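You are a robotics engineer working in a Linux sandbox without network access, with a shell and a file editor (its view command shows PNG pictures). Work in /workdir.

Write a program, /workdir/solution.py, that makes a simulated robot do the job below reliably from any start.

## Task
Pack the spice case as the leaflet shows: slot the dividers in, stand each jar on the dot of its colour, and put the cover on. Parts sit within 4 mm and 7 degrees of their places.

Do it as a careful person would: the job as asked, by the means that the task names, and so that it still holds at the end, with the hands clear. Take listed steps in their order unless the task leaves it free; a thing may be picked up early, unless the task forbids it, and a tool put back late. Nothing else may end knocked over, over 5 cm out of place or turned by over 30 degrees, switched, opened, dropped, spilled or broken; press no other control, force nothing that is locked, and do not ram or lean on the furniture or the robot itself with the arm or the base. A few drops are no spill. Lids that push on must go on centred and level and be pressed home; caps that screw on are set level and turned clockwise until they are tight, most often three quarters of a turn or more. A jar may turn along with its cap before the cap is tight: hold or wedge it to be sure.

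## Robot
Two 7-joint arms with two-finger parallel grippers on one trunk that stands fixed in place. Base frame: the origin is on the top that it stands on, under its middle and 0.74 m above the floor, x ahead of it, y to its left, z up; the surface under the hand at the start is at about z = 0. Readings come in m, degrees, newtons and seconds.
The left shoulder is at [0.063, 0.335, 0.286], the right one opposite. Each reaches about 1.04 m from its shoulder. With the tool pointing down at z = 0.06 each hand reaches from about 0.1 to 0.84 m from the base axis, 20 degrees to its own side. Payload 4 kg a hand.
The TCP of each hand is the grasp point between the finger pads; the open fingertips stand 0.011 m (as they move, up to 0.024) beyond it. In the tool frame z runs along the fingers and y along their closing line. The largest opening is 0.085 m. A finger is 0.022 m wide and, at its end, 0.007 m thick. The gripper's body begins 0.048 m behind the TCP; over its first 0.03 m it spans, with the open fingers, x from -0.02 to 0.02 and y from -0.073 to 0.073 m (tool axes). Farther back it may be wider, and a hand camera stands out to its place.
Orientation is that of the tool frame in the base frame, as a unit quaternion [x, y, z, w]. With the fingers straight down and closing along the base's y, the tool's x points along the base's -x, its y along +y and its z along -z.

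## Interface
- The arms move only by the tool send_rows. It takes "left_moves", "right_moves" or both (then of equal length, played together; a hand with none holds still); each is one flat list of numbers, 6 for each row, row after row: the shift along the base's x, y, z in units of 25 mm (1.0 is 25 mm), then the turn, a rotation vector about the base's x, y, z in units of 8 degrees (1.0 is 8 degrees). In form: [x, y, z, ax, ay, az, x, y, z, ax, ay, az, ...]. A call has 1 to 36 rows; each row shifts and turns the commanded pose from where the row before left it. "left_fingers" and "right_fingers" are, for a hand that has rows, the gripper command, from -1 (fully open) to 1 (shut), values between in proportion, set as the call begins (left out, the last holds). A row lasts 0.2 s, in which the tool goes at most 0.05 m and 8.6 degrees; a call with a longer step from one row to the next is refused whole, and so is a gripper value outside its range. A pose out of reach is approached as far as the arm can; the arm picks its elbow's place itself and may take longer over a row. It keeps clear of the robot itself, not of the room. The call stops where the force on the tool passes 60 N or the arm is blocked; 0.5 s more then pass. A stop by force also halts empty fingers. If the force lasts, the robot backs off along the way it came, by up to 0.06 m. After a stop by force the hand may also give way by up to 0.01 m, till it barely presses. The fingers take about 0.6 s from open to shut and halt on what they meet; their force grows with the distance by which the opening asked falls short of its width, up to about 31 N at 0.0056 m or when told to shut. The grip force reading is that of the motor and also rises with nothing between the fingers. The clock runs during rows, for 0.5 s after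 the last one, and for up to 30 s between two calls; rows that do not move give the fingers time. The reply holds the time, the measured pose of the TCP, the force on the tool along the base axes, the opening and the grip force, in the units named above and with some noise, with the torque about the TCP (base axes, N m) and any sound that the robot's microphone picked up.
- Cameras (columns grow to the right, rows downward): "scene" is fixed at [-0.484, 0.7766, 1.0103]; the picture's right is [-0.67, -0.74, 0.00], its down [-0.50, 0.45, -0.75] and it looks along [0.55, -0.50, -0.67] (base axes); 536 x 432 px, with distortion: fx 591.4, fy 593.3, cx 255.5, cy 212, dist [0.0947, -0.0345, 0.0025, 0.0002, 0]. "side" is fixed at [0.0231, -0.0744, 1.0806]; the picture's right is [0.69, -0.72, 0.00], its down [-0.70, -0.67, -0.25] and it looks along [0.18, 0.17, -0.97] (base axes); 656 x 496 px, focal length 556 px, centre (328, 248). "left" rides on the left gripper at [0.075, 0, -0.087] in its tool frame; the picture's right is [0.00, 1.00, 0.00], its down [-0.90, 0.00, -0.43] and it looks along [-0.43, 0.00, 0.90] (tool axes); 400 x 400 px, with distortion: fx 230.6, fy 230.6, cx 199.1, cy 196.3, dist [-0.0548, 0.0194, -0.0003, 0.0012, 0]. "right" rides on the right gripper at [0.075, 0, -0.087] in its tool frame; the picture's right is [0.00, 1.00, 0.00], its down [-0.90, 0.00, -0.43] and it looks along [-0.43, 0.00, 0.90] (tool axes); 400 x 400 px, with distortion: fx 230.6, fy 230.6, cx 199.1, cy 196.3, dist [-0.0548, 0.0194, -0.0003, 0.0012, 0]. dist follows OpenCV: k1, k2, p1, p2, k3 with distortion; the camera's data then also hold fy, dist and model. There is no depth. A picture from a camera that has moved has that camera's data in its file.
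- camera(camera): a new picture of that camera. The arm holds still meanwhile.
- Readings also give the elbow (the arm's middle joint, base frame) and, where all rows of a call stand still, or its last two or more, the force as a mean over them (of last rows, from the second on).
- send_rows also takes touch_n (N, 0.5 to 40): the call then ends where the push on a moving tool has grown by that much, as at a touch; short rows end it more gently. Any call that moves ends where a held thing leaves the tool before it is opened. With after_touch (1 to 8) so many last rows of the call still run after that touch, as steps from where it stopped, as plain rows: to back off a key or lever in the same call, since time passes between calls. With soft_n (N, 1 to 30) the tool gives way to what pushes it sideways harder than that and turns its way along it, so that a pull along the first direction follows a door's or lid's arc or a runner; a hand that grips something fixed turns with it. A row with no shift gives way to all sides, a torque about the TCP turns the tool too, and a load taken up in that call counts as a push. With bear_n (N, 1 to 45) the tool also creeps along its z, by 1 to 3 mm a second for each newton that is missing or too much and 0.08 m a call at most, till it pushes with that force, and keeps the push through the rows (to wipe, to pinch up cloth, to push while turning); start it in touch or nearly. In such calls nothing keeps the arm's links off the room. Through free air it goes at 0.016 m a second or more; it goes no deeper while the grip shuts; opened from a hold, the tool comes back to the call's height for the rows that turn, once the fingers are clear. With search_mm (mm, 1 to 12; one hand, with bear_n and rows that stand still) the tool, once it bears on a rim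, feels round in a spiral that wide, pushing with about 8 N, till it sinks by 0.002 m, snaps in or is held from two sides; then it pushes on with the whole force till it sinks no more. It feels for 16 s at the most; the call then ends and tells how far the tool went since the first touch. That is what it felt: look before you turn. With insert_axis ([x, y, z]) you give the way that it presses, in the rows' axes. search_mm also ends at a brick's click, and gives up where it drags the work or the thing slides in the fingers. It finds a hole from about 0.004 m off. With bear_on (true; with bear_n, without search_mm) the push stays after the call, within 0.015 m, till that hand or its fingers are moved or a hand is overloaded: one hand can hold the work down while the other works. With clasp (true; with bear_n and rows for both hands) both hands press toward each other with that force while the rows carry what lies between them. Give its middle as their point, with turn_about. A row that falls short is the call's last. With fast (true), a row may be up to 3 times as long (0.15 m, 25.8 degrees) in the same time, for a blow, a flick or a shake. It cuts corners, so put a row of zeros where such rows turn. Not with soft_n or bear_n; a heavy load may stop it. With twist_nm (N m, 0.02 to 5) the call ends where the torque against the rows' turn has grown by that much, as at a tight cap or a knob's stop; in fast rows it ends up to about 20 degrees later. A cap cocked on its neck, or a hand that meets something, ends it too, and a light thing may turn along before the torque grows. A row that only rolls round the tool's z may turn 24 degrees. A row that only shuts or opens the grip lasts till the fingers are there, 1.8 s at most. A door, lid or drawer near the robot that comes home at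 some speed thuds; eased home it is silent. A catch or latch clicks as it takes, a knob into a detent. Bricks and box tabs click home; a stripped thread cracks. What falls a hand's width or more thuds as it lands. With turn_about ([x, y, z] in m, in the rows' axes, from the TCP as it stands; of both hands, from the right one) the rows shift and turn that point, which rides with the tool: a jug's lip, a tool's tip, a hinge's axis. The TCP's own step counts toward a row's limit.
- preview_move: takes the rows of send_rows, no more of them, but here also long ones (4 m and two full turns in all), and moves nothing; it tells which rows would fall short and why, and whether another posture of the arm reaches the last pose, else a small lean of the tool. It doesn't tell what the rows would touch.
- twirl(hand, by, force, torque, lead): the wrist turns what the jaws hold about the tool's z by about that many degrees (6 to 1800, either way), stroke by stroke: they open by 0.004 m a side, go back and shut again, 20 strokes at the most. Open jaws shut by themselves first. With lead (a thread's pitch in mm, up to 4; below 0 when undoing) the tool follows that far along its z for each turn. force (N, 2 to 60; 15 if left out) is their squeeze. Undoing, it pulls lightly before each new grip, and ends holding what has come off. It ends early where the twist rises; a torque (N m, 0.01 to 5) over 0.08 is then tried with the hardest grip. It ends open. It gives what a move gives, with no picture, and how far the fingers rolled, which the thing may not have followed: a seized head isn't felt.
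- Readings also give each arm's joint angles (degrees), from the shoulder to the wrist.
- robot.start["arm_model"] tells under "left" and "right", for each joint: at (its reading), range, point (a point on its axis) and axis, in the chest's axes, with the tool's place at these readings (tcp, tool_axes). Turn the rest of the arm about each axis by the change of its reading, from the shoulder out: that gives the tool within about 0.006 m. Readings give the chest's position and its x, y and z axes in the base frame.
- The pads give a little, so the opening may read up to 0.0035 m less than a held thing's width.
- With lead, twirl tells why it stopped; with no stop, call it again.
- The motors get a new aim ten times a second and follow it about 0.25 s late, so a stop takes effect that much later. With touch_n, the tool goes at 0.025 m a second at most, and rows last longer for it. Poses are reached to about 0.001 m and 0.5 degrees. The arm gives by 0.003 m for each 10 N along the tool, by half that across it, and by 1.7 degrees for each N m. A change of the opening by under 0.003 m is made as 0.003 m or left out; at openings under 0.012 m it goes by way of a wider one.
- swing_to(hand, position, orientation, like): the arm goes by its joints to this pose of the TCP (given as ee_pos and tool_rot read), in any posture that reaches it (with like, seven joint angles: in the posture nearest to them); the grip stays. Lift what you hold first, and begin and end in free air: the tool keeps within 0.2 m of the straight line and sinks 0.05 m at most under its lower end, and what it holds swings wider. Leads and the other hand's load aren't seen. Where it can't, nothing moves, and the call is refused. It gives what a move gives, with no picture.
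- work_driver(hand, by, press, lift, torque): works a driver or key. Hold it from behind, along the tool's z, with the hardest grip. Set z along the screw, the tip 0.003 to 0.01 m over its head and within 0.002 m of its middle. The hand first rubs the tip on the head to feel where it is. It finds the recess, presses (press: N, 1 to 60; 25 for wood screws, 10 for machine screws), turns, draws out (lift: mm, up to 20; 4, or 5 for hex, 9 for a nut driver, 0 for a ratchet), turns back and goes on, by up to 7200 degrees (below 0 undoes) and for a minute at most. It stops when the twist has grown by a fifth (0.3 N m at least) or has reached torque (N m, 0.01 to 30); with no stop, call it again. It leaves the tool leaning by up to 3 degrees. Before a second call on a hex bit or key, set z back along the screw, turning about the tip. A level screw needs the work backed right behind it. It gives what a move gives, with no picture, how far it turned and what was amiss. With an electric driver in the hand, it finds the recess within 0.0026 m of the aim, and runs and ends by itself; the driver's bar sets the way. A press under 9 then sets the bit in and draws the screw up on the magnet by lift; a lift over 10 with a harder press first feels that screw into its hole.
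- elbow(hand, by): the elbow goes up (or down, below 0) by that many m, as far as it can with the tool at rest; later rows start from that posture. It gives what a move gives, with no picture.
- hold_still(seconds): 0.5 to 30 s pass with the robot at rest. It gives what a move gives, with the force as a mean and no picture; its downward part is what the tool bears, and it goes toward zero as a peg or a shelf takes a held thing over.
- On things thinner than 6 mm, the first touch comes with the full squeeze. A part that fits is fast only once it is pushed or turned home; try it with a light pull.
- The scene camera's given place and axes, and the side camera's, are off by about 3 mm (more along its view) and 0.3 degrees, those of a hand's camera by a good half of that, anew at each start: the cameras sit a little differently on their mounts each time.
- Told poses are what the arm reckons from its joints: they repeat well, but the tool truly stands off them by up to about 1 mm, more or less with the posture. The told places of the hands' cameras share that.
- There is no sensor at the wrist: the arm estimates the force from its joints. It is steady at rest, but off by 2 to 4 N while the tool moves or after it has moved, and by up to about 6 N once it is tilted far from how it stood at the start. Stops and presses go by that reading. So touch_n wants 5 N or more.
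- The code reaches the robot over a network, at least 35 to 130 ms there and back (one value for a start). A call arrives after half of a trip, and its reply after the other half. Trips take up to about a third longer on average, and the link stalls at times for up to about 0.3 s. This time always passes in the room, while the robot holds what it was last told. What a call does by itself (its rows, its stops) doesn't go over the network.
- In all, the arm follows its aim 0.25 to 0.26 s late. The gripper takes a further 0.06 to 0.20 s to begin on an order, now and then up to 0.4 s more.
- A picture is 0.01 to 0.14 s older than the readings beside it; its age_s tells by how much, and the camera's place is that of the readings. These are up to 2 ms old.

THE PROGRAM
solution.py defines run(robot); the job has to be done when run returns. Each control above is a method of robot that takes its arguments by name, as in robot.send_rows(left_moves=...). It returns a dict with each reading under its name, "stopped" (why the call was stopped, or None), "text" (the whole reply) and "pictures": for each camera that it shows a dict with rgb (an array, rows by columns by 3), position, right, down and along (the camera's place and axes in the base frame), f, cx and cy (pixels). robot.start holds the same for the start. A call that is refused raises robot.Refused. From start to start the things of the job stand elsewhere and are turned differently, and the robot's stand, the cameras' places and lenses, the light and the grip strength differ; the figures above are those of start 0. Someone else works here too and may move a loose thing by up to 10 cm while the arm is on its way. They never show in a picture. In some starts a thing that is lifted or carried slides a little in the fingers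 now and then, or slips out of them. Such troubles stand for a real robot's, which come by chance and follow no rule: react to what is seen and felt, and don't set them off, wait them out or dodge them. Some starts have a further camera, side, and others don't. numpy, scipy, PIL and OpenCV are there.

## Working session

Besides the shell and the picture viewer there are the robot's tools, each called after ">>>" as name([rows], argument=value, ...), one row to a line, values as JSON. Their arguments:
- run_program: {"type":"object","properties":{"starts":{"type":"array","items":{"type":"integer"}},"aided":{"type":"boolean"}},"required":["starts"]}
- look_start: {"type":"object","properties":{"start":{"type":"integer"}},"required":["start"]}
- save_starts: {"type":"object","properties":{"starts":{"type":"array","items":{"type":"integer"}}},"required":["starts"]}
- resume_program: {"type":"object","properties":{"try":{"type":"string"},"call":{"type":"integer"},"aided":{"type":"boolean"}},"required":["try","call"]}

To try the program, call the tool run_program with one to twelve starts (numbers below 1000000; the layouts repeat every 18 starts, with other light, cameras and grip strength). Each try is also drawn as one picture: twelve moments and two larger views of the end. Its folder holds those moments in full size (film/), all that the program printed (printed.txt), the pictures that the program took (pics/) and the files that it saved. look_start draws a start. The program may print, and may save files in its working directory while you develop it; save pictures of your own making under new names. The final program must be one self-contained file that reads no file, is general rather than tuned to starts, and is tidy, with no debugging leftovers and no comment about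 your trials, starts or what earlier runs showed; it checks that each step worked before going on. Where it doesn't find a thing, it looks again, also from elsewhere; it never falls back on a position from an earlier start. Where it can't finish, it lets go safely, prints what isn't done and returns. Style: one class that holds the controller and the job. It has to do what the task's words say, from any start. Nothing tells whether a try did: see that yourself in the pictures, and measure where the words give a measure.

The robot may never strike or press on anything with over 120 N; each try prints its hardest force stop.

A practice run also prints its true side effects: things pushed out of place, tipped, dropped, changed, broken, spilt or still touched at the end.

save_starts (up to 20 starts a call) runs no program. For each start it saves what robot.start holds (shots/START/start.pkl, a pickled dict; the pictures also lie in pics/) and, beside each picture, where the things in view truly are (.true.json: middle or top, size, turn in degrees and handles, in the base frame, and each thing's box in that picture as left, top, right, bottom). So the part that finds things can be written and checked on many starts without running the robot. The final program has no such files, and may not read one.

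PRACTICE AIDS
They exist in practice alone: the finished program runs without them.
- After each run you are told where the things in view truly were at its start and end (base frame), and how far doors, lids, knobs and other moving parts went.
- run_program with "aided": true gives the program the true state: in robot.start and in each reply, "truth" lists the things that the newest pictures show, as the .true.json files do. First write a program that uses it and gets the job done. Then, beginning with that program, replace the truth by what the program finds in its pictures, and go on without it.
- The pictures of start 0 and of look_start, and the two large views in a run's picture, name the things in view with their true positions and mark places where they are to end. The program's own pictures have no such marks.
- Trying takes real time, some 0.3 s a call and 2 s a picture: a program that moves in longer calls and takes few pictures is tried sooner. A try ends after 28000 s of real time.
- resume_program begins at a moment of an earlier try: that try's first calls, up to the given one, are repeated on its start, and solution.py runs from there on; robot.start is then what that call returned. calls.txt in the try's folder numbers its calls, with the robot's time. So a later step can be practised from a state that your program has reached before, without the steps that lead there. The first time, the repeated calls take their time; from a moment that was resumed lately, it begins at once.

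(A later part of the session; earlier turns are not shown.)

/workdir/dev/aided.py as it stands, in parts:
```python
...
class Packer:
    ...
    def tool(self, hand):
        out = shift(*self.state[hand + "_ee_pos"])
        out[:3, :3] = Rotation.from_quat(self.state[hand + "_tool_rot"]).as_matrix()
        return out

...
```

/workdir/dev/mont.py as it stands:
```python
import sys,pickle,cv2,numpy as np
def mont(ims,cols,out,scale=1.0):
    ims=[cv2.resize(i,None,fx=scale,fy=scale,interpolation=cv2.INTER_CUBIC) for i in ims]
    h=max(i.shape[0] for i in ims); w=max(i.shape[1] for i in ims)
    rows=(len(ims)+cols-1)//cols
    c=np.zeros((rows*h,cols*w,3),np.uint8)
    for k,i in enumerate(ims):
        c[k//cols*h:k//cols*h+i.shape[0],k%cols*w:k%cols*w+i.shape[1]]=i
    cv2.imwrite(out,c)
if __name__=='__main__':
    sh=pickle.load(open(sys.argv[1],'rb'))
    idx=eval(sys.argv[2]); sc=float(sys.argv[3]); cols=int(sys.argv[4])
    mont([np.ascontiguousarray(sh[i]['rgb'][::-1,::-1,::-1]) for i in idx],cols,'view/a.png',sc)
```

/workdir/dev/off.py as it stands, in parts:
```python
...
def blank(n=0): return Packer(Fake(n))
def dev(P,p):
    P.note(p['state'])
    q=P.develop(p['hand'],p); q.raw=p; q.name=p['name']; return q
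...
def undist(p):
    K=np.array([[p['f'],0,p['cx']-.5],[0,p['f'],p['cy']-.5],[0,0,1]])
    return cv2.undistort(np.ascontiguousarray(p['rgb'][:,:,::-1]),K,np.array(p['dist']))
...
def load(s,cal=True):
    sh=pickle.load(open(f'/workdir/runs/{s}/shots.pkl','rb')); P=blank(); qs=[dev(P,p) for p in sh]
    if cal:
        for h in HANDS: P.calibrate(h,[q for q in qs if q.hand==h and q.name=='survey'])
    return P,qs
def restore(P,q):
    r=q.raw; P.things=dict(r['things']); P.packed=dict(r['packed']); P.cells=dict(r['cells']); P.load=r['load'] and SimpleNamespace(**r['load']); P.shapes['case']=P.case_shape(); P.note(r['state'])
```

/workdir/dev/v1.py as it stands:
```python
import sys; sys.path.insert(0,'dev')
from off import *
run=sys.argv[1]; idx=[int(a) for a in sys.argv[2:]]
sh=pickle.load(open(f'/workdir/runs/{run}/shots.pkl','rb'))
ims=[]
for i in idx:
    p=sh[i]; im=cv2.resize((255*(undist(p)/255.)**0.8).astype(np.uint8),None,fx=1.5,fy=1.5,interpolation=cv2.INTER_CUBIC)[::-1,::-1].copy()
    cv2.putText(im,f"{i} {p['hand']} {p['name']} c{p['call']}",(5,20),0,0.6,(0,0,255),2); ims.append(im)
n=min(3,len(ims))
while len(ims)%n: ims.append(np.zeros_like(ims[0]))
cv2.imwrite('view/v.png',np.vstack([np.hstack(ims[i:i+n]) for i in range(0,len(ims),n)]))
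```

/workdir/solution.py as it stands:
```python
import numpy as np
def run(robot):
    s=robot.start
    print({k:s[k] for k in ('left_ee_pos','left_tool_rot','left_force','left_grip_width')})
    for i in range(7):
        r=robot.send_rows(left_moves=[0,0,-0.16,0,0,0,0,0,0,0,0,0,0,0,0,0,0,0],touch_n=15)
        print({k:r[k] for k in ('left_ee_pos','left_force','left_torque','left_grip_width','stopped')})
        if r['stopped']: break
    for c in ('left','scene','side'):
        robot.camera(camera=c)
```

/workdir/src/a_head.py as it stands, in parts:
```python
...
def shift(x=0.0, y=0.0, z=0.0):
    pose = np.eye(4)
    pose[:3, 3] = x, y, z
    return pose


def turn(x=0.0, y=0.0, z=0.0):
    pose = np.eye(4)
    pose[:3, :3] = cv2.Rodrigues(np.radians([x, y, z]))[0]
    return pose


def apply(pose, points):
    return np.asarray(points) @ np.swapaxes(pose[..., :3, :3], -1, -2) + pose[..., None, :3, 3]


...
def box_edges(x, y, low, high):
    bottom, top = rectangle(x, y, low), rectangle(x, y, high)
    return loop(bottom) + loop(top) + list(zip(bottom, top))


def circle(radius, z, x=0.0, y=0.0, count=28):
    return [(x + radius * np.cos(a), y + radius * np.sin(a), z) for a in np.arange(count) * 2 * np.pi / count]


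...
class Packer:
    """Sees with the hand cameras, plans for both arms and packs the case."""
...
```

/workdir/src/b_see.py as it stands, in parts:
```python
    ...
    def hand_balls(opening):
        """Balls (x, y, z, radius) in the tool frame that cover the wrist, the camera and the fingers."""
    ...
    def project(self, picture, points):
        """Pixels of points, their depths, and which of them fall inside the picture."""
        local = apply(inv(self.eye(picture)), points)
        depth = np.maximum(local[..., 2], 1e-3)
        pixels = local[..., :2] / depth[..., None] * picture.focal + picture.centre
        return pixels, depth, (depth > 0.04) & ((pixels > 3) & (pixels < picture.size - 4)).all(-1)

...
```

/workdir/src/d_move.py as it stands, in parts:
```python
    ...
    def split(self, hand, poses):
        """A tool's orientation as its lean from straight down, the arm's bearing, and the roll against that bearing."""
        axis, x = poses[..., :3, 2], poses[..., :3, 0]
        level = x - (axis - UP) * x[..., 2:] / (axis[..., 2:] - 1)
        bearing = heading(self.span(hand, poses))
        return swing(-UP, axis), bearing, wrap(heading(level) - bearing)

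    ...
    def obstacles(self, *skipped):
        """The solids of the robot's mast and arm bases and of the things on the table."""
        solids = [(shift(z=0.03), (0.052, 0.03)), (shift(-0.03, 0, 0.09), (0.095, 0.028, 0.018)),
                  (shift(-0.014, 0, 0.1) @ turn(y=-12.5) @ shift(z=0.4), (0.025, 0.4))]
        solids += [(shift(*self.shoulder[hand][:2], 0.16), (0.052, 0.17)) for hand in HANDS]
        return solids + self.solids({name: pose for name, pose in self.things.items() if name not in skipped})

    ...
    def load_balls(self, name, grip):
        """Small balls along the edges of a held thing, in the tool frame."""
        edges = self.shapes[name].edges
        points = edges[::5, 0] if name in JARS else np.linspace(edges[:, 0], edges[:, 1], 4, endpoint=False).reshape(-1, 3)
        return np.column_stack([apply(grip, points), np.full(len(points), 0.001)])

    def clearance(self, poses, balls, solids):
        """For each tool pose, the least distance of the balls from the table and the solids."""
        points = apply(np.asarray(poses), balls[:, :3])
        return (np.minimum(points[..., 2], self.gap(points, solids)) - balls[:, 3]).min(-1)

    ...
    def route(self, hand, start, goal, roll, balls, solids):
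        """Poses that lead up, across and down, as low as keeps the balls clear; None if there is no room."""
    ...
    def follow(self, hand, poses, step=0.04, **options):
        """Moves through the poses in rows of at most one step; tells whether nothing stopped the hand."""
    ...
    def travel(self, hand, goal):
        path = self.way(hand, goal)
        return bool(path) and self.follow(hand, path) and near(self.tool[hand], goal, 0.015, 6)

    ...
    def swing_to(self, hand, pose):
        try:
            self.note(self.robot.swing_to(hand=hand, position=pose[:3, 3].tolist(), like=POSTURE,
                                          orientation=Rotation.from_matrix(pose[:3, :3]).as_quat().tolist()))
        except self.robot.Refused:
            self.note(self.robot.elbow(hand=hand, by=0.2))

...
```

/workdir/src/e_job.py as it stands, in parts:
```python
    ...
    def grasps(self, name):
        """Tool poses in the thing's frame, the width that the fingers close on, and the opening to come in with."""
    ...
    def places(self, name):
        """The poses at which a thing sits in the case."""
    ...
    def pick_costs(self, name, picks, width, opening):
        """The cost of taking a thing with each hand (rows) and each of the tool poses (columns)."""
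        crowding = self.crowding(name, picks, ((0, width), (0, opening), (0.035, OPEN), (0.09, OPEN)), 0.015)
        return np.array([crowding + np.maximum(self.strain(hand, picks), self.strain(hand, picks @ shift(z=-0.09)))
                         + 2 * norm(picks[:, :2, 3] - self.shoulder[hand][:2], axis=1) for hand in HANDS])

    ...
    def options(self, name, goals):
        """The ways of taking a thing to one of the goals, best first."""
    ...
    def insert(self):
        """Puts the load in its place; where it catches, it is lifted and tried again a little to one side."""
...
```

View /workdir/runs/008_start49/film.png

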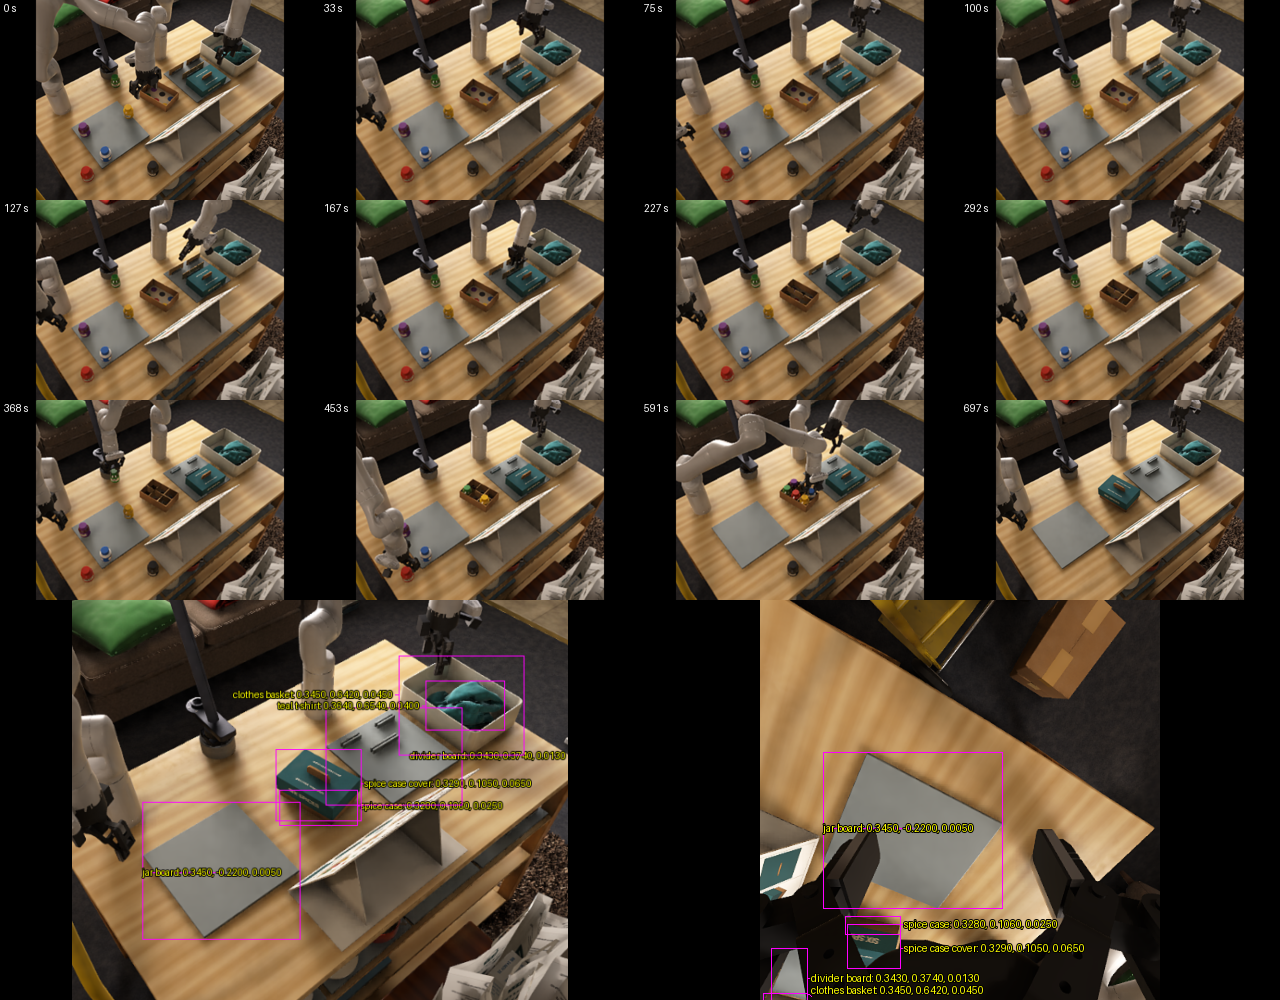

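```bash
cd /workdir; head -75 runs/008_start49/log.txt | cut -c1-170; cat runs/008_start49/printed.txt | tail -5 | cut -c1-300
```

```text
  5   14   swing left [49.0, -3.3, 55.3, 104.2, 2.8, 77.6, -174.3] [-15.2, 3.0, 7.2, 104.9, -0.3, 72.0, -37.6]
  6   24   swing right [2.4, 0.7, -12.4, 101.6, 0.1, 77.7, 165.2] [-11.8, 3.0, 11.0, 104.9, -0.7, 72.2, -37.0]
 24   54 mount left [-1.05 -1.78  1.54] [ 0.23 -0.39 -0.  ] 4
 24   54 mount right [ 0.55  1.58 -2.07] [ 0.28 -0.46 -0.  ] 4
 24   54     refine leaflet [0, 1, 2] q 0.81 c 0.55 n 214 (0.511 0.071 0.022 t0 y0)
 24   54     refine leaflet [0, 1, 2] q 0.81 c 0.55 n 214 (0.511 0.071 0.022 t0 y0)
 24   54     refine leaflet [0, 1, 2] q 0.67 c 0.52 n 213 (0.511 0.086 0.022 t0 y0)
 24   54     refine leaflet [0, 1, 2] q 0.19 c 0.50 n 116 (0.172 0.357 0.022 t0 y-21)
 24   54     refine leaflet [0, 1, 2] q 0.56 c 0.42 n 224 (0.511 0.126 0.022 t0 y0)
 24   54     refine leaflet [0, 1, 2] q 0.32 c 0.53 n 52 (0.111 0.367 0.022 t0 y-26)
 24   54     refine leaflet [0, 1, 2] q 0.53 c 0.50 n 217 (0.511 0.150 0.022 t0 y0)
 24   54     refine leaflet [0, 1, 2] q 0.33 c 0.49 n 36 (-0.013 0.150 0.022 t0 y16)
 24   54     refine leaflet [0, 1, 2] q 0.25 c 0.53 n 94 (0.017 -0.101 0.022 t0 y1)
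 24   54     refine leaflet [0, 1, 2] q 0.20 c 0.48 n 53 (0.146 0.354 0.022 t0 y-12)
 24   54     refine leaflet [0, 1, 2] q 0.17 c 0.52 n 18 (0.113 0.462 0.022 t0 y-25)
 24   54     refine leaflet [0, 1, 2] q 0.22 c 0.52 n 100 (0.161 0.338 0.022 t0 y-6)
 24   54     refine leaflet [0, 1, 2] q 0.60 c 0.47 n 213 (0.512 0.022 0.022 t0 y0)
 24   54     refine leaflet [0, 1, 2] q 0.33 c 0.53 n 41 (0.012 0.185 0.022 t0 y-1)
 24   54     refine leaflet [0, 1, 2] q 0.18 c 0.45 n 43 (0.067 0.377 0.022 t0 y-24)
 24   54     refine leaflet [0, 1, 2] q 0.81 c 0.55 n 214 (0.511 0.071 0.023 t0 y0)
 24   54   find leaflet (0.511 0.071 0.022 t0 y0)
 24   54     refine case [0, 1, 2] q 0.64 c 0.59 n 1577 (0.329 0.106 0.025 t0 y-166) err [ 1.9 -1.4 -0.1] tilt 0 yaw -0.3
 24   54     refine case [0, 1, 2] q 0.64 c 0.59 n 1577 (0.329 0.106 0.025 t0 y14) err [ 1.9 -1.4 -0.1] tilt 0 yaw -0.3
 24   54     refine case [0, 1, 2] q 0.32 c 0.47 n 625 (0.207 -0.559 0.025 t0 y178) err [-120.5 -666.1   -0. ] tilt 0 yaw -16.0
 24   54     refine case [0, 1, 2] q 0.32 c 0.47 n 625 (0.206 -0.559 0.025 t0 y-2) err [-120.5 -666.     0.1] tilt 0 yaw -16.0
 24   54     refine case [0, 1, 2] q 0.33 c 0.48 n 619 (0.261 -0.560 0.025 t0 y-2) err [ -65.8 -667.1   -0.1] tilt 0 yaw -15.8
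 24   54     refine case [0, 1, 2] q 0.28 c 0.36 n 586 (0.222 -0.586 0.025 t0 y-144) err [-105.  -692.5   -0.1] tilt 0 yaw +21.7
 24   54     refine case [0, 1, 2] q 0.28 c 0.35 n 597 (0.221 -0.585 0.025 t0 y34) err [-106.1 -692.3    0.1] tilt 0 yaw +20.3
 24   54     refine case [0, 1, 2] q 0.29 c 0.36 n 502 (0.360 -0.537 0.025 t0 y-3) err [  32.8 -643.7    0. ] tilt 0 yaw -16.8
 24   54     refine case [0, 1, 2] q 0.37 c 0.44 n 299 (0.624 -0.558 0.025 t0 y1) err [ 296.6 -664.9    0. ] tilt 0 yaw -12.9
 24   54     refine case [0, 1, 2] q 0.37 c 0.49 n 280 (0.639 -0.559 0.025 t0 y3) err [ 311.5 -666.3    0.1] tilt 0 yaw -10.9
 24   54     refine case [0, 1, 2] q 0.34 c 0.45 n 312 (0.535 -0.559 0.025 t0 y179) err [ 208.2 -665.7   -0.1] tilt 0 yaw -14.5
 24   54     refine case [0, 1, 2] q 0.33 c 0.44 n 307 (0.579 -0.557 0.025 t0 y0) err [ 252.3 -664.4    0.1] tilt 0 yaw -13.9
 24   54     refine case [0, 1, 2] q 0.27 c 0.36 n 578 (0.257 -0.584 0.025 t0 y-138) err [ -69.6 -690.8    0.1] tilt 0 yaw +28.2
 24   54     refine case [0, 1, 2] q 0.33 c 0.43 n 307 (0.579 -0.557 0.025 t0 y-180) err [ 252.2 -664.3    0.1] tilt 0 yaw -13.9
 24   54     refine case [0, 1, 2] q 0.38 c 0.49 n 280 (0.639 -0.559 0.025 t0 y-177) err [ 311.9 -666.3    0. ] tilt 0 yaw -10.8
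 24   54     refine case [0, 1, 2] q 0.27 c 0.38 n 578 (0.257 -0.584 0.025 t0 y42) err [ -69.8 -691.1    0.1] tilt 0 yaw +28.1
 24   54   find case (0.329 0.106 0.025 t0 y-166) err [ 1.9 -1.4 -0.1] tilt 0 yaw -0.3
 24   54     refine cover [0, 1, 2] q 0.80 c 0.93 n 350 (0.418 0.372 0.048 t0 y89) err [ 0.6 -0.6  0.6] tilt 0 yaw +0.2
 24   54     refine cover [0, 1, 2] q 0.51 c 0.50 n 296 (0.446 0.372 0.047 t1 y89) err [28.8 -1.  -0.1] tilt 0 yaw +0.3
 24   54     refine cover [0, 1, 2] q 0.51 c 0.54 n 440 (0.378 0.373 0.047 t1 y89) err [-38.7  -0.1  -0.1] tilt 0 yaw +0.4
 24   54   find cover (0.418 0.372 0.048 t0 y89) err [ 0.6 -0.6  0.6] tilt 0 yaw +0.2
 24   54     refine long divider [0, 1, 2] q 0.47 c 0.76 n 195 (0.247 0.471 0.031 t0 y89) err [-67.   96.4   0.5] tilt 0 yaw +0.2
 24   54     refine long divider [0, 1, 2] q 0.30 c 0.71 n 216 (0.486 -0.224 0.029 t0 y80) err [ 172.3 -599.5   -2.3] tilt 0 yaw -9.0
 24   54     refine long divider [0, 1, 2] q 0.56 c 0.46 n 206 (0.260 -0.504 0.030 t2 y180) err [ -53.7 -878.9   -1. ] tilt 0 yaw -89.3
 24   54     refine long divider [0, 1, 2] q 0.49 c 0.73 n 263 (0.247 0.413 0.032 t1 y89) err [-67.2  38.4   1.4] tilt 0 yaw +0.1
 24   54     refine long divider [0, 1, 2] q 0.24 c 0.73 n 270 (0.457 0.188 0.029 t0 y53) err [ 143.  -187.    -2.1] tilt 0 yaw -35.9
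 24   54     refine long divider [0, 1, 2] q 0.22 c 0.65 n 312 (0.411 0.073 0.026 t0 y167) err [  97.3 -301.5   -4.8] tilt 0 yaw +77.6
 24   54     refine long divider [0, 1, 2] q 0.23 c 0.72 n 309 (0.440 0.159 0.029 t0 y44) err [ 126.  -216.3   -2.4] tilt 0 yaw -45.4
 24   54     refine long divider [0, 1, 2] q 0.23 c 0.71 n 327 (0.442 0.100 0.029 t0 y137) err [ 127.8 -274.8   -1.9] tilt 0 yaw +47.7
 24   54     refine long divider [0, 1, 2] q 0.22 c 0.72 n 308 (0.434 0.176 0.027 t0 y34) err [ 120.4 -198.8   -4.2] tilt 0 yaw -55.1
 24   54     refine long divider [0, 1, 2] q 0.23 c 0.66 n 318 (0.435 0.207 0.033 t0 y31) err [ 120.9 -168.3    1.5] tilt 0 yaw -57.6
 24   54     refine long divider [0, 1, 2] q 0.24 c 0.67 n 425 (0.330 0.004 0.033 t0 y96) err [  15.8 -370.5    1.8] tilt 0 yaw +6.8
 24   54     refine long divider [0, 1, 2] q 0.25 c 0.67 n 340 (0.445 0.053 0.029 t0 y134) err [ 131.1 -321.5   -1.9] tilt 0 yaw +45.2
 24   54     refine long divider [0, 1, 2] q 0.30 c 0.65 n 55 (0.688 0.314 0.029 t0 y90) err [373.6 -60.9  -1.8] tilt 0 yaw +0.8
 24   54     refine long divider [0, 1, 2] q 0.24 c 0.66 n 76 (0.501 0.366 0.030 t0 y102) err [187.2  -8.9  -1.4] tilt 0 yaw +13.5
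 24   54     refine long divider [0, 1, 2] q 0.49 c 0.69 n 323 (0.245 0.335 0.032 t1 y89) err [-68.8 -39.7   1. ] tilt 0 yaw -0.2
 24   54     refine long divider [0, 1, 2] q 0.25 c 0.69 n 316 (0.442 0.120 0.031 t0 y167) err [ 128.3 -255.1   -0.2] tilt 0 yaw +77.9
 24   54     refine first cross divider [0, 1, 2] q 0.54 c 0.89 n 175 (0.246 0.443 0.031 t0 y89) err [ 1.4 -1.4  0.1] tilt 0 yaw +0.1
 24   54     refine first cross divider [0, 1, 2] q 0.54 c 0.85 n 243 (0.242 0.306 0.027 t1 y89) err [-0.5 -2.1 -4. ] tilt 0 yaw +0.1
 24   54     refine first cross divider [0, 1, 2] q 0.00 c 0.75 n 0 (0.690 0.174 0.030 t0 y60) err [ 447. -134.   -1.] tilt 0 yaw -29.0
 24   54     refine first cross divider [0, 1, 2] q 0.25 c 0.69 n 230 (0.454 0.090 0.031 t0 y164) err [ 210.9 -218.4    0.2] tilt 0 yaw +75.4
 24   54     refine first cross divider [0, 1, 2] q 0.20 c 0.74 n 225 (0.440 0.113 0.027 t0 y2) err [ 196.8 -195.3   -3.5] tilt 0 yaw -87.3
 24   54     refine first cross divider [0, 1, 2] q 0.28 c 0.74 n 148 (0.491 -0.164 0.030 t0 y81) err [ 248.1 -472.5   -1.3] tilt 0 yaw -8.4
 24   54     refine first cross divider [0, 1, 2] q 0.30 c 0.70 n 33 (0.689 0.286 0.029 t0 y92) err [445.6 -22.4  -1.6] tilt 0 yaw +2.9
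 24   54     refine first cross divider [0, 1, 2] q 0.24 c 0.71 n 225 (0.448 0.177 0.030 t0 y20) err [ 205.1 -131.4   -1. ] tilt 0 yaw -69.4
 24   54     refine first cross divider [0, 1, 2] q 0.24 c 0.73 n 217 (0.443 0.132 0.028 t0 y177) err [ 200.2 -175.8   -3.1] tilt 0 yaw +87.8
 24   54     refine first cross divider [0, 1, 2] q 0.31 c 0.64 n 56 (0.687 0.337 0.029 t0 y88) err [444.2  28.5  -2.4] tilt 0 yaw -0.7
 24   54     refine first cross divider [0, 1, 2] q 0.00 c 0.70 n 0 (0.710 0.182 0.030 t0 y120) err [ 467. -126.   -1.] tilt 0 yaw +31.0
 24   54     refine first cross divider [0, 1, 2] q 0.39 c 0.70 n 200 (0.305 0.052 0.026 t0 y30) err [  61.6 -255.8   -4.6] tilt 0 yaw -58.8
 24   54     refine first cross divider [0, 1, 2] q 0.29 c 0.67 n 177 (0.495 0.054 0.030 t0 y82) err [ 251.9 -253.5   -1.4] tilt 0 yaw -6.8
 24   54     refine first cross divider [0, 1, 2] q 0.27 c 0.68 n 117 (0.493 0.290 0.029 t0 y100) err [249.9 -18.2  -1.7] tilt 0 yaw +11.5
 24   54     refine first cross divider [0, 1, 2] q 0.35 c 0.63 n 161 (0.487 -0.118 0.032 t0 y88) err [ 243.9 -426.4    1.3] tilt 0 yaw -1.0
 24   54     refine first cross divider [0, 1, 2] q 0.22 c 0.71 n 201 (0.455 0.151 0.030 t0 y34) err [ 211.9 -156.7   -0.9] tilt 0 yaw -54.5
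 24   54   find long divider (0.260 -0.504 0.030 t2 y180) err [ -53.7 -878.9   -1. ] tilt 0 yaw -89.3
The case is packed.
```

```bash
cd /workdir; OMP_NUM_THREADS=1 python dev/v1.py 008_start49 0 1 2 4 5 6 8 9 10
```

```text
(no output)
```

View /workdir/view/v.png

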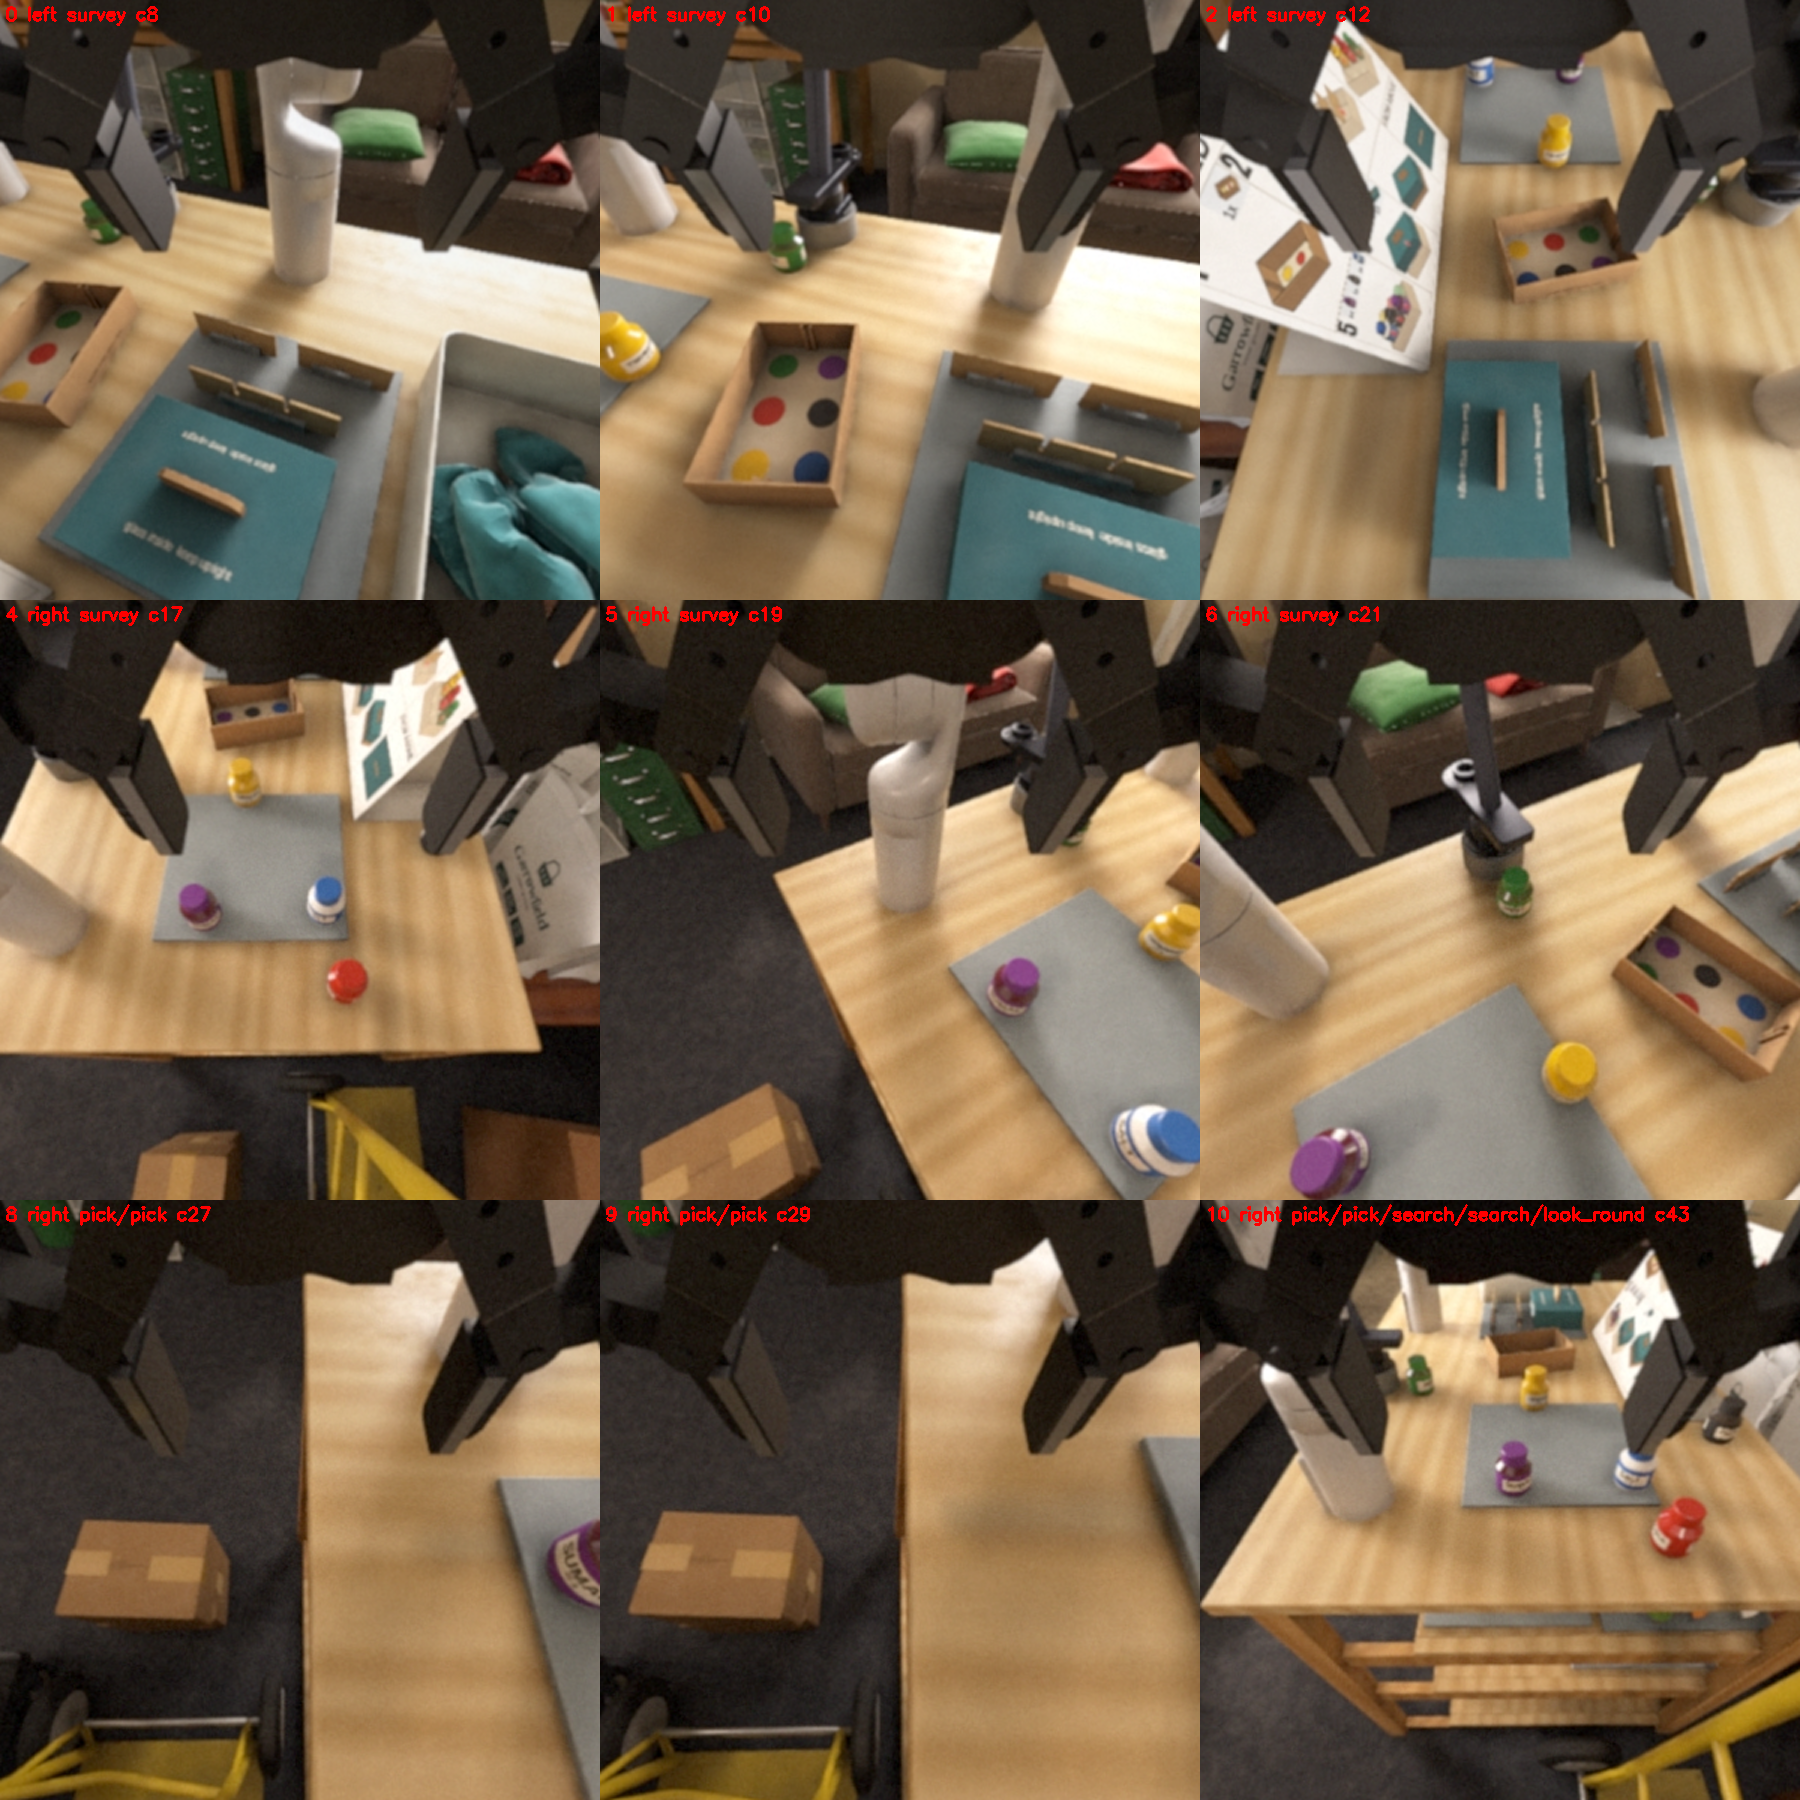

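```bash
cd /workdir; cat src/*.py | sed '/^def run(robot)/,$d' > solution.py; cat >> solution.py <<'E'
def run(robot):
    P=Packer(robot)
    for hand in HANDS:
        x, y, z = P.tool[hand][:3, 3]
        P.follow(hand, [shift(0.36 - x, SIDE[hand] * np.clip(SIDE[hand] * y, 0.25, 0.5) - y, 0.33 - z) @ P.tool[hand]])
    for hand in HANDS:
        P.swing_to(hand, HOME[hand])
    for k,(pos,yaw) in enumerate((((0.5,0.0,0.4),-100),((0.62,-0.15,0.45),-130))):
        P.travel('left', shift(*pos)@turn(z=yaw)@turn(y=-45)@DOWN@turn(z=0))
        robot.camera(camera='left')
    r=robot.hold_still(seconds=1); print(r['right_force'], r['right_ee_pos'])
E
```

```text
(no output)
```

>>> run_program(starts=[49], aided=true)

```text
start 49: the program ran to its end; ended at 29 s after 8 calls; force stops 0; side effects: none; picture: runs/010_start49/film.png
truly, at the start (base frame, m): spice case middle [0.327, 0.107, 0.025], turned -166.0 degrees; long divider middle [0.314, 0.375, 0.031], turned -91.0 degrees; cross divider middle [0.245, 0.444, 0.031], turned -91.0 degrees; cross divider middle [0.243, 0.308, 0.031], turned -91.0 degrees; turmeric jar middle [0.325, -0.094, 0.044], turned -74.0 degrees; paprika jar middle [0.476, -0.419, 0.035], turned 167.0 degrees; mint jar middle [0.1, -0.021, 0.035], turned -33.0 degrees; salt jar middle [0.453, -0.31, 0.044], turned -125.0 degrees; pepper jar middle [0.636, -0.188, 0.035], turned 108.0 degrees; sumac jar middle [0.279, -0.319, 0.044], turned 113.0 degrees; spice case cover middle [0.417, 0.373, 0.047], turned -91.0 degrees; divider board middle [0.349, 0.374, 0.013], turned -91.0 degrees; spice case leaflet middle [0.605, 0.07, 0.133], turned -90.0 degrees; jar board middle [0.345, -0.22, 0.005], turned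 -90.0 degrees; teal t-shirt middle [0.364, 0.654, 0.04], its own corners (two of the hem, then the upper outer ends) [[0.424, 0.68, 0.005], [0.373, 0.633, 0.005], [0.257, 0.666, 0.005], [0.339, 0.694, 0.005]], the middle of its top edge [0.348, 0.673, 0.083], 17% lying open; clothes basket middle [0.345, 0.642, 0.045], turned -90.0 degrees
truly, at the end (base frame, m): spice case middle [0.327, 0.107, 0.025], turned -166.0 degrees; long divider middle [0.314, 0.375, 0.031], turned -91.0 degrees; cross divider middle [0.245, 0.444, 0.031], turned -91.0 degrees; cross divider middle [0.243, 0.308, 0.031], turned -91.0 degrees; turmeric jar middle [0.325, -0.094, 0.044], turned -74.0 degrees; paprika jar middle [0.476, -0.419, 0.035], turned 167.0 degrees; mint jar middle [0.1, -0.021, 0.035], turned -33.0 degrees; salt jar middle [0.453, -0.31, 0.044], turned -125.0 degrees; pepper jar middle [0.636, -0.188, 0.035], turned 108.0 degrees; sumac jar middle [0.279, -0.319, 0.044], turned 113.0 degrees; spice case cover middle [0.417, 0.373, 0.047], turned -91.0 degrees; spice case leaflet middle [0.605, 0.07, 0.133], turned -90.0 degrees; jar board middle [0.345, -0.22, 0.005], turned -90.0 degrees
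[1.1, -0.5, 0.3] [0.3596, -0.4498, 0.3004]
```

```bash
cd /workdir; cat > dev/t17.py <<'E'
import sys; sys.path.insert(0,'dev')
from off import *
sh=pickle.load(open('/workdir/runs/008_start52/shots.pkl','rb'))
P=blank(); q=dev(P,sh[-1]); restore(P,q); P.load=None
for k,v in P.things.items(): print(k,(v[:3,3]*1000).round(), v[:3,2])
name='paprika'
gr,w,o=P.grasps(name); gr=np.array(gr); picks=P.things[name]@gr
solids=P.obstacles(name)
for st in ((0, w), (0, o), (0.035, OPEN), (0.09, OPEN)):
    r=P.clearance(picks@shift(z=-st[0]),P.hand_balls(st[1]),solids); print(st,(r>0.001).sum(), r.max())
c=P.pick_costs(name,picks,w,o); print(np.isfinite(c).sum(1), c.min(1))
op=P.options(name,P.places(name)); print(len(op))
for plan in op[:8]:
    hand,pick,put=plan.hand,P.things[name]@plan.grasp,plan.goal@plan.grasp
    for h in HANDS: P.tool[h]=HOME[h].copy()
    loaded = np.vstack([P.hand_balls(plan.width), P.load_balls(name, inv(plan.grasp))])
    across = P.route(hand, shift(z=0.04) @ pick, shift(z=0.08) @ put, P.split(hand, pick)[2], loaded, P.obstacles(name))
    print(hand,plan.cost,P.split(hand,pick),across is not None, P.clearance([shift(z=z)@pick for z in (0,.02,.04,.06,.1)],loaded,P.obstacles(name))*1000)
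E
OMP_NUM_THREADS=1 python dev/t17.py; grep -E "jar" truth.txt | awk '{gsub(/[\[\],]/,""); if ($2=="jar" && sqrt($3*$3+$4*$4)<0.16) print}'; OMP_NUM_THREADS=1 python dev/v1.py 008_start52 1 3 6
```

```text
leaflet [510. -29.   0.] [0. 0. 1.]
case [342. -84.  -0.] [0. 0. 1.]
cover [454. 306.  10.] [-0.01  0.    1.  ]
mint [ 179. -397.   24.] [-1.    0.01  0.01]
paprika [90. 25. -0.] [-0.01  0.01  1.  ]
pepper [ 444. -366.    7.] [ 0.01 -0.    1.  ]
salt [ 459. -277.    8.] [-0.    0.01  1.  ]
(0, 0.036) 63 0.018240534711204456
(0, 0.056) 63 0.024871936519441706
(0.035, 0.085) 91 0.05249569147231295
(0.09, 0.085) 177 0.08965361325035744
[49 59] [0.62 0.72]
108
right 0.8411689686079176 (array([-0.61, -0.79,  0.  ]), np.float64(86.36845329004149), np.float64(-71.36830652831159)) False [ 1.11  5.67  1.26  1.26 -0.07]
left 0.8589134325442671 (array([-0.61, -0.79,  0.  ]), np.float64(-85.7999895565221), np.float64(100.80013631825199)) False [ 1.11  5.67  1.26  1.26 -0.07]
right 1.0186505668533976 (array([-3.71, 10.8 ,  0.  ]), np.float64(76.97899375342591), np.float64(-62.06257141155476)) False [ 1.11  5.67  1.26  1.26 -0.07]
right 1.0229864197221317 (array([-0.61, -0.79,  0.  ]), np.float64(86.36845329004149), np.float64(-56.36830652831158)) False [ 1.11  5.67  1.26  1.26 -0.07]
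left 1.0431613318798925 (array([-0.6 , 11.21,  0.  ]), np.float64(-73.65323272680253), np.float64(73.58908390774366)) False [ 1.11  5.67  1.26  1.26 -0.07]
left 1.0760980070059742 (array([-3.71, 10.8 ,  0.  ]), np.float64(-73.14026024384377), np.float64(88.05668258571495)) False [ 1.11  5.67  1.26  1.26 -0.07]
right 1.0821573943698397 (array([-6.6,  9.6,  0. ]), np.float64(78.4203042918666), np.float64(-48.51761445599607)) False [ 1.11  5.67  1.26  1.26 -0.07]
right 1.1172287117451964 (array([-0.6 , 11.21,  0.  ]), np.float64(76.03798235422958), np.float64(-76.10213117328847)) False [ 1.11  5.67  1.26  1.26 -0.07]
    mint jar 0.111 -0.008 0.035 0.05 0.05 0.07 -18.0 0
    pepper jar 0.091 0.094 0.035 0.05 0.05 0.07 156.0 0
    salt jar 0.124 -0.053 0.035 0.05 0.05 0.07 -47.0 0
    sumac jar 0.087 -0.065 0.035 0.05 0.05 0.07 -7.0 0
    mint jar 0.1 -0.021 0.035 0.05 0.05 0.07 -33.0 0
    paprika jar 0.09 0.025 0.035 0.05 0.05 0.07 -14.0 0
    sumac jar 0.015 -0.095 0.035 0.05 0.05 0.07 153.0 0
```

View /workdir/view/v.png

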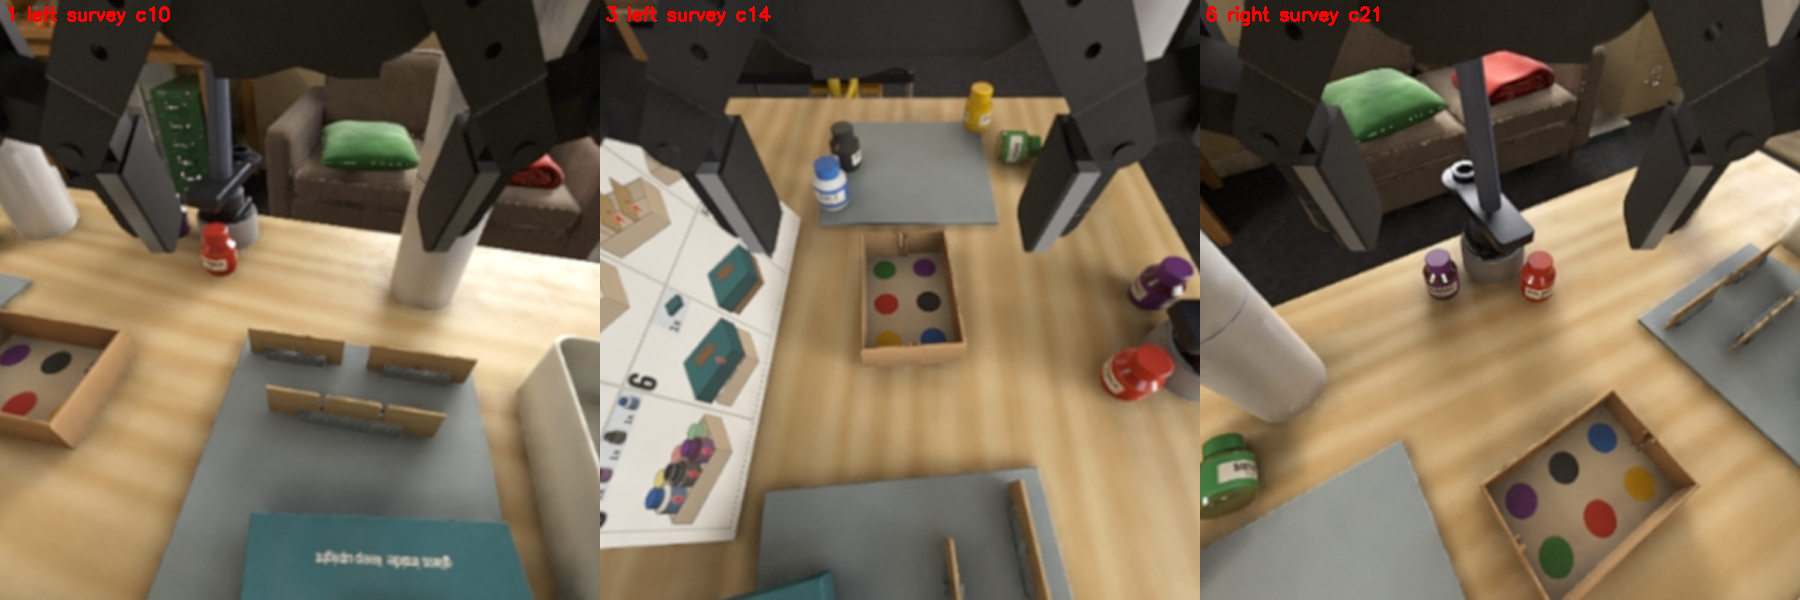

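```bash
cd /workdir; awk '$1>=111 && $1<=150' runs/008_start49/log.txt | grep -vE "refine.*q 0\.[0-3]" | cut -c1-160; cat > dev/t18.py <<'E'
import sys,pickle,numpy as np
for run in sys.argv[1:]:
    sh=pickle.load(open(f'/workdir/runs/{run}/shots.pkl','rb')); last={}
    for i,p in enumerate(sh):
        for t in p['truth'] or []:
            if t['name'] in ('divider board','jar board','spice case','spice case leaflet','clothes basket'):
                c=np.array(t['centre']); n=t['name']
                if n in last and np.linalg.norm(c-last[n][0])>0.0015: print(run,n,'moved',((c-last[n][0])*1000).round(1),'calls',last[n][1],p['call'],p['name'])
                last[n]=(c,p['call'])
E
python dev/t18.py 008_start36 008_start37 008_start42 008_start49 008_start52; awk '$1>=93 && $1<=112' runs/008_start36/log.txt | cut -c1-160
```

```text
111  200 PLAN first cross divider left cost 1.23 lean 12/12 roll 42/-32 goal [0.36 0.11 0.  ] 0.5s
113  204     refine first cross divider [33] q 0.74 c 0.50 n 97 (0.243 0.444 0.032 t1 y89) err [ 0.  -0.1  0.6] tilt 0 yaw -0.1
113  204     refine first cross divider [33, 15, 16] q 0.59 c 0.85 n 267 (0.243 0.443 0.024 t1 y89) err [-0.  -0.9 -7.3] tilt 0 yaw -0.3
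115  206     refine first cross divider [34] q 0.67 c 0.52 n 123 (0.242 0.447 0.026 t2 y89) err [-0.6  3.5 -4.7] tilt 0 yaw +0.0
115  206     refine first cross divider [34, 33, 15] q 0.61 c 0.80 n 388 (0.242 0.443 0.024 t2 y89) err [-0.6 -0.8 -7.4] tilt 0 yaw -0.0
126  221 SEARCH first cross divider
132  227     refine first cross divider [35, 36] q 0.63 c 0.74 n 127 (0.243 0.443 0.030 t1 y89) err [ 0.5 -0.6 -1.3] tilt 0 yaw +0.1
132  227   find first cross divider (0.243 0.443 0.030 t1 y89) err [ 0.5 -0.6 -1.3] tilt 0 yaw +0.1
132  227   pick False width 0.0847 [-4.4, 12.9, 24.7, 97.5, -0.7, 88.3, 14.4]
133  227 PLAN first cross divider left cost 1.28 lean 12/12 roll 42/-32 goal [0.36 0.11 0.  ] 0.6s
135  231     refine first cross divider [37] q 0.75 c 0.48 n 97 (0.242 0.445 0.031 t1 y89) err [0.4 0.7 0.2] tilt 0 yaw -0.0
135  231     refine first cross divider [37, 35, 36] q 0.69 c 0.69 n 225 (0.242 0.443 0.030 t1 y89) err [ 0.4 -0.5 -1.2] tilt 0 yaw -0.0
137  233     refine first cross divider [38] q 0.73 c 0.55 n 122 (0.242 0.445 0.031 t1 y89) err [0.1 1.5 0.3] tilt 0 yaw +0.0
137  233     refine first cross divider [38, 37, 35] q 0.70 c 0.67 n 346 (0.242 0.444 0.030 t1 y89) err [ 0.1 -0.4 -1.5] tilt 0 yaw +0.0
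146  245   pick True width 0.0027 [-20.9, 22.1, 34.3, 135.2, -28.6, 41.1, -10.4]
150  261   watch True slope 57 off 16 [-26.8, -23.7, -101.4, 133.8, 43.9, 15.8, 87.4]
008_start36 divider board moved [-2.  0.  0.] calls 64 75 insert/aim
008_start36 divider board moved [-3.  0.  0.] calls 97 110 insert/aim
008_start49 divider board moved [-2.  0.  0.] calls 81 94 insert/aim
008_start49 divider board moved [-2.  1.  0.] calls 137 151 insert/aim
008_start49 divider board moved [-2. -1.  0.] calls 174 187 insert/aim
 93  173 PLAN first cross divider right cost 1.59 lean 1/0 roll 16/-30 goal [0.31 0.09 0.  ] 3.3s
 95  180     refine first cross divider [28] q 0.88 c 0.63 n 96 (0.234 0.304 0.030 t1 y91) err [-1.  -0.6 -0.7] tilt 0 yaw +0.6
 95  180     refine first cross divider [28, 0, 1] q 0.64 c 0.82 n 339 (0.234 0.303 0.025 t1 y91) err [-1.1 -2.3 -6.2] tilt 0 yaw +0.7
 97  182     refine first cross divider [29] q 0.87 c 0.62 n 128 (0.234 0.301 0.027 t2 y91) err [-1.2 -4.  -4. ] tilt 0 yaw +0.6
 97  182     refine first cross divider [29, 28, 0] q 0.68 c 0.80 n 496 (0.234 0.303 0.025 t2 y91) err [-1.3 -2.3 -6. ] tilt 0 yaw +0.6
106  194   pick True width 0.0029 [57.7, 62.2, -40.8, 55.5, 34.5, 73.3, -0.8]
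109  200   watch True slope 55 off -32 [-7.7, 12.3, 18.8, 128.9, -44.6, 70.3, -35.5]
111  200     fit first cross divider [30, 31] q 0.84 n 166 d [ 1.  -0.  -3.9 -0.6  0.2  0.1] (0.309 0.087 0.084 t1 y31) err [-0.9 -0.5 -1.5] tilt 0 yaw +0.2
111  200     fit case [30, 31] q 0.66 n 1069 d [-0.6 -0.2 -0.5 -0.  -0.   0.1] (0.322 0.063 0.024 t0 y-59) err [-0.6 -0.1 -0.5] tilt 0 yaw +0.3
```

```bash
cd /workdir; cat > dev/t19.py <<'E'
import sys; sys.path.insert(0,'dev')
from off import *
def board(p):
    for t in p['truth']:
        if t['name']=='divider board': return shift(t['centre'][0],t['centre'][1],0)@turn(z=t['yaw'])
ims=[]
for run,idx in (('008_start36',(0,1,28)),('008_start49',(35,36,37))):
    P,qs=load(run)
    for i in idx:
        q=qs[i]; B=board(q.raw)
        if B is None: continue
        sc=5
        im=cv2.resize((255*(undist(q.raw)/255.)**0.6).astype(np.uint8),None,fx=sc,fy=sc,interpolation=cv2.INTER_CUBIC)
        ed=box_edges(.135,.14,0,.009)
        for (x,y,h) in ((0,-.035,.05),(.068,-.105,.033),(-.068,-.105,.033)):
            ed+=[tuple(np.add(e,(x,y,0))) for e in box_edges(h,.008,.009,.025)]
        for a,b in ed:
            pts=apply(B,np.linspace(a,b,8)); u,_,ok=P.project(q,pts)
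            for v in u[ok]: cv2.circle(im,tuple(np.round((v+.5)*sc-.5).astype(int)),2,(0,0,255),-1)
        c=P.project(q,apply(B,[(0.0,-.07,.02)]))[0][0]; r=65; c=np.clip(c,r,400-r); a=((c-r)*sc).astype(int)
        ims.append(im[a[1]:a[1]+2*r*sc,a[0]:a[0]+2*r*sc][::-1,::-1])
while len(ims)%3: ims.append(ims[0]*0)
cv2.imwrite('view/v.png',np.vstack([np.hstack(ims[i:i+3]) for i in range(0,len(ims),3)]))
E
OMP_NUM_THREADS=1 python dev/t19.py
```

```text
(no output)
```

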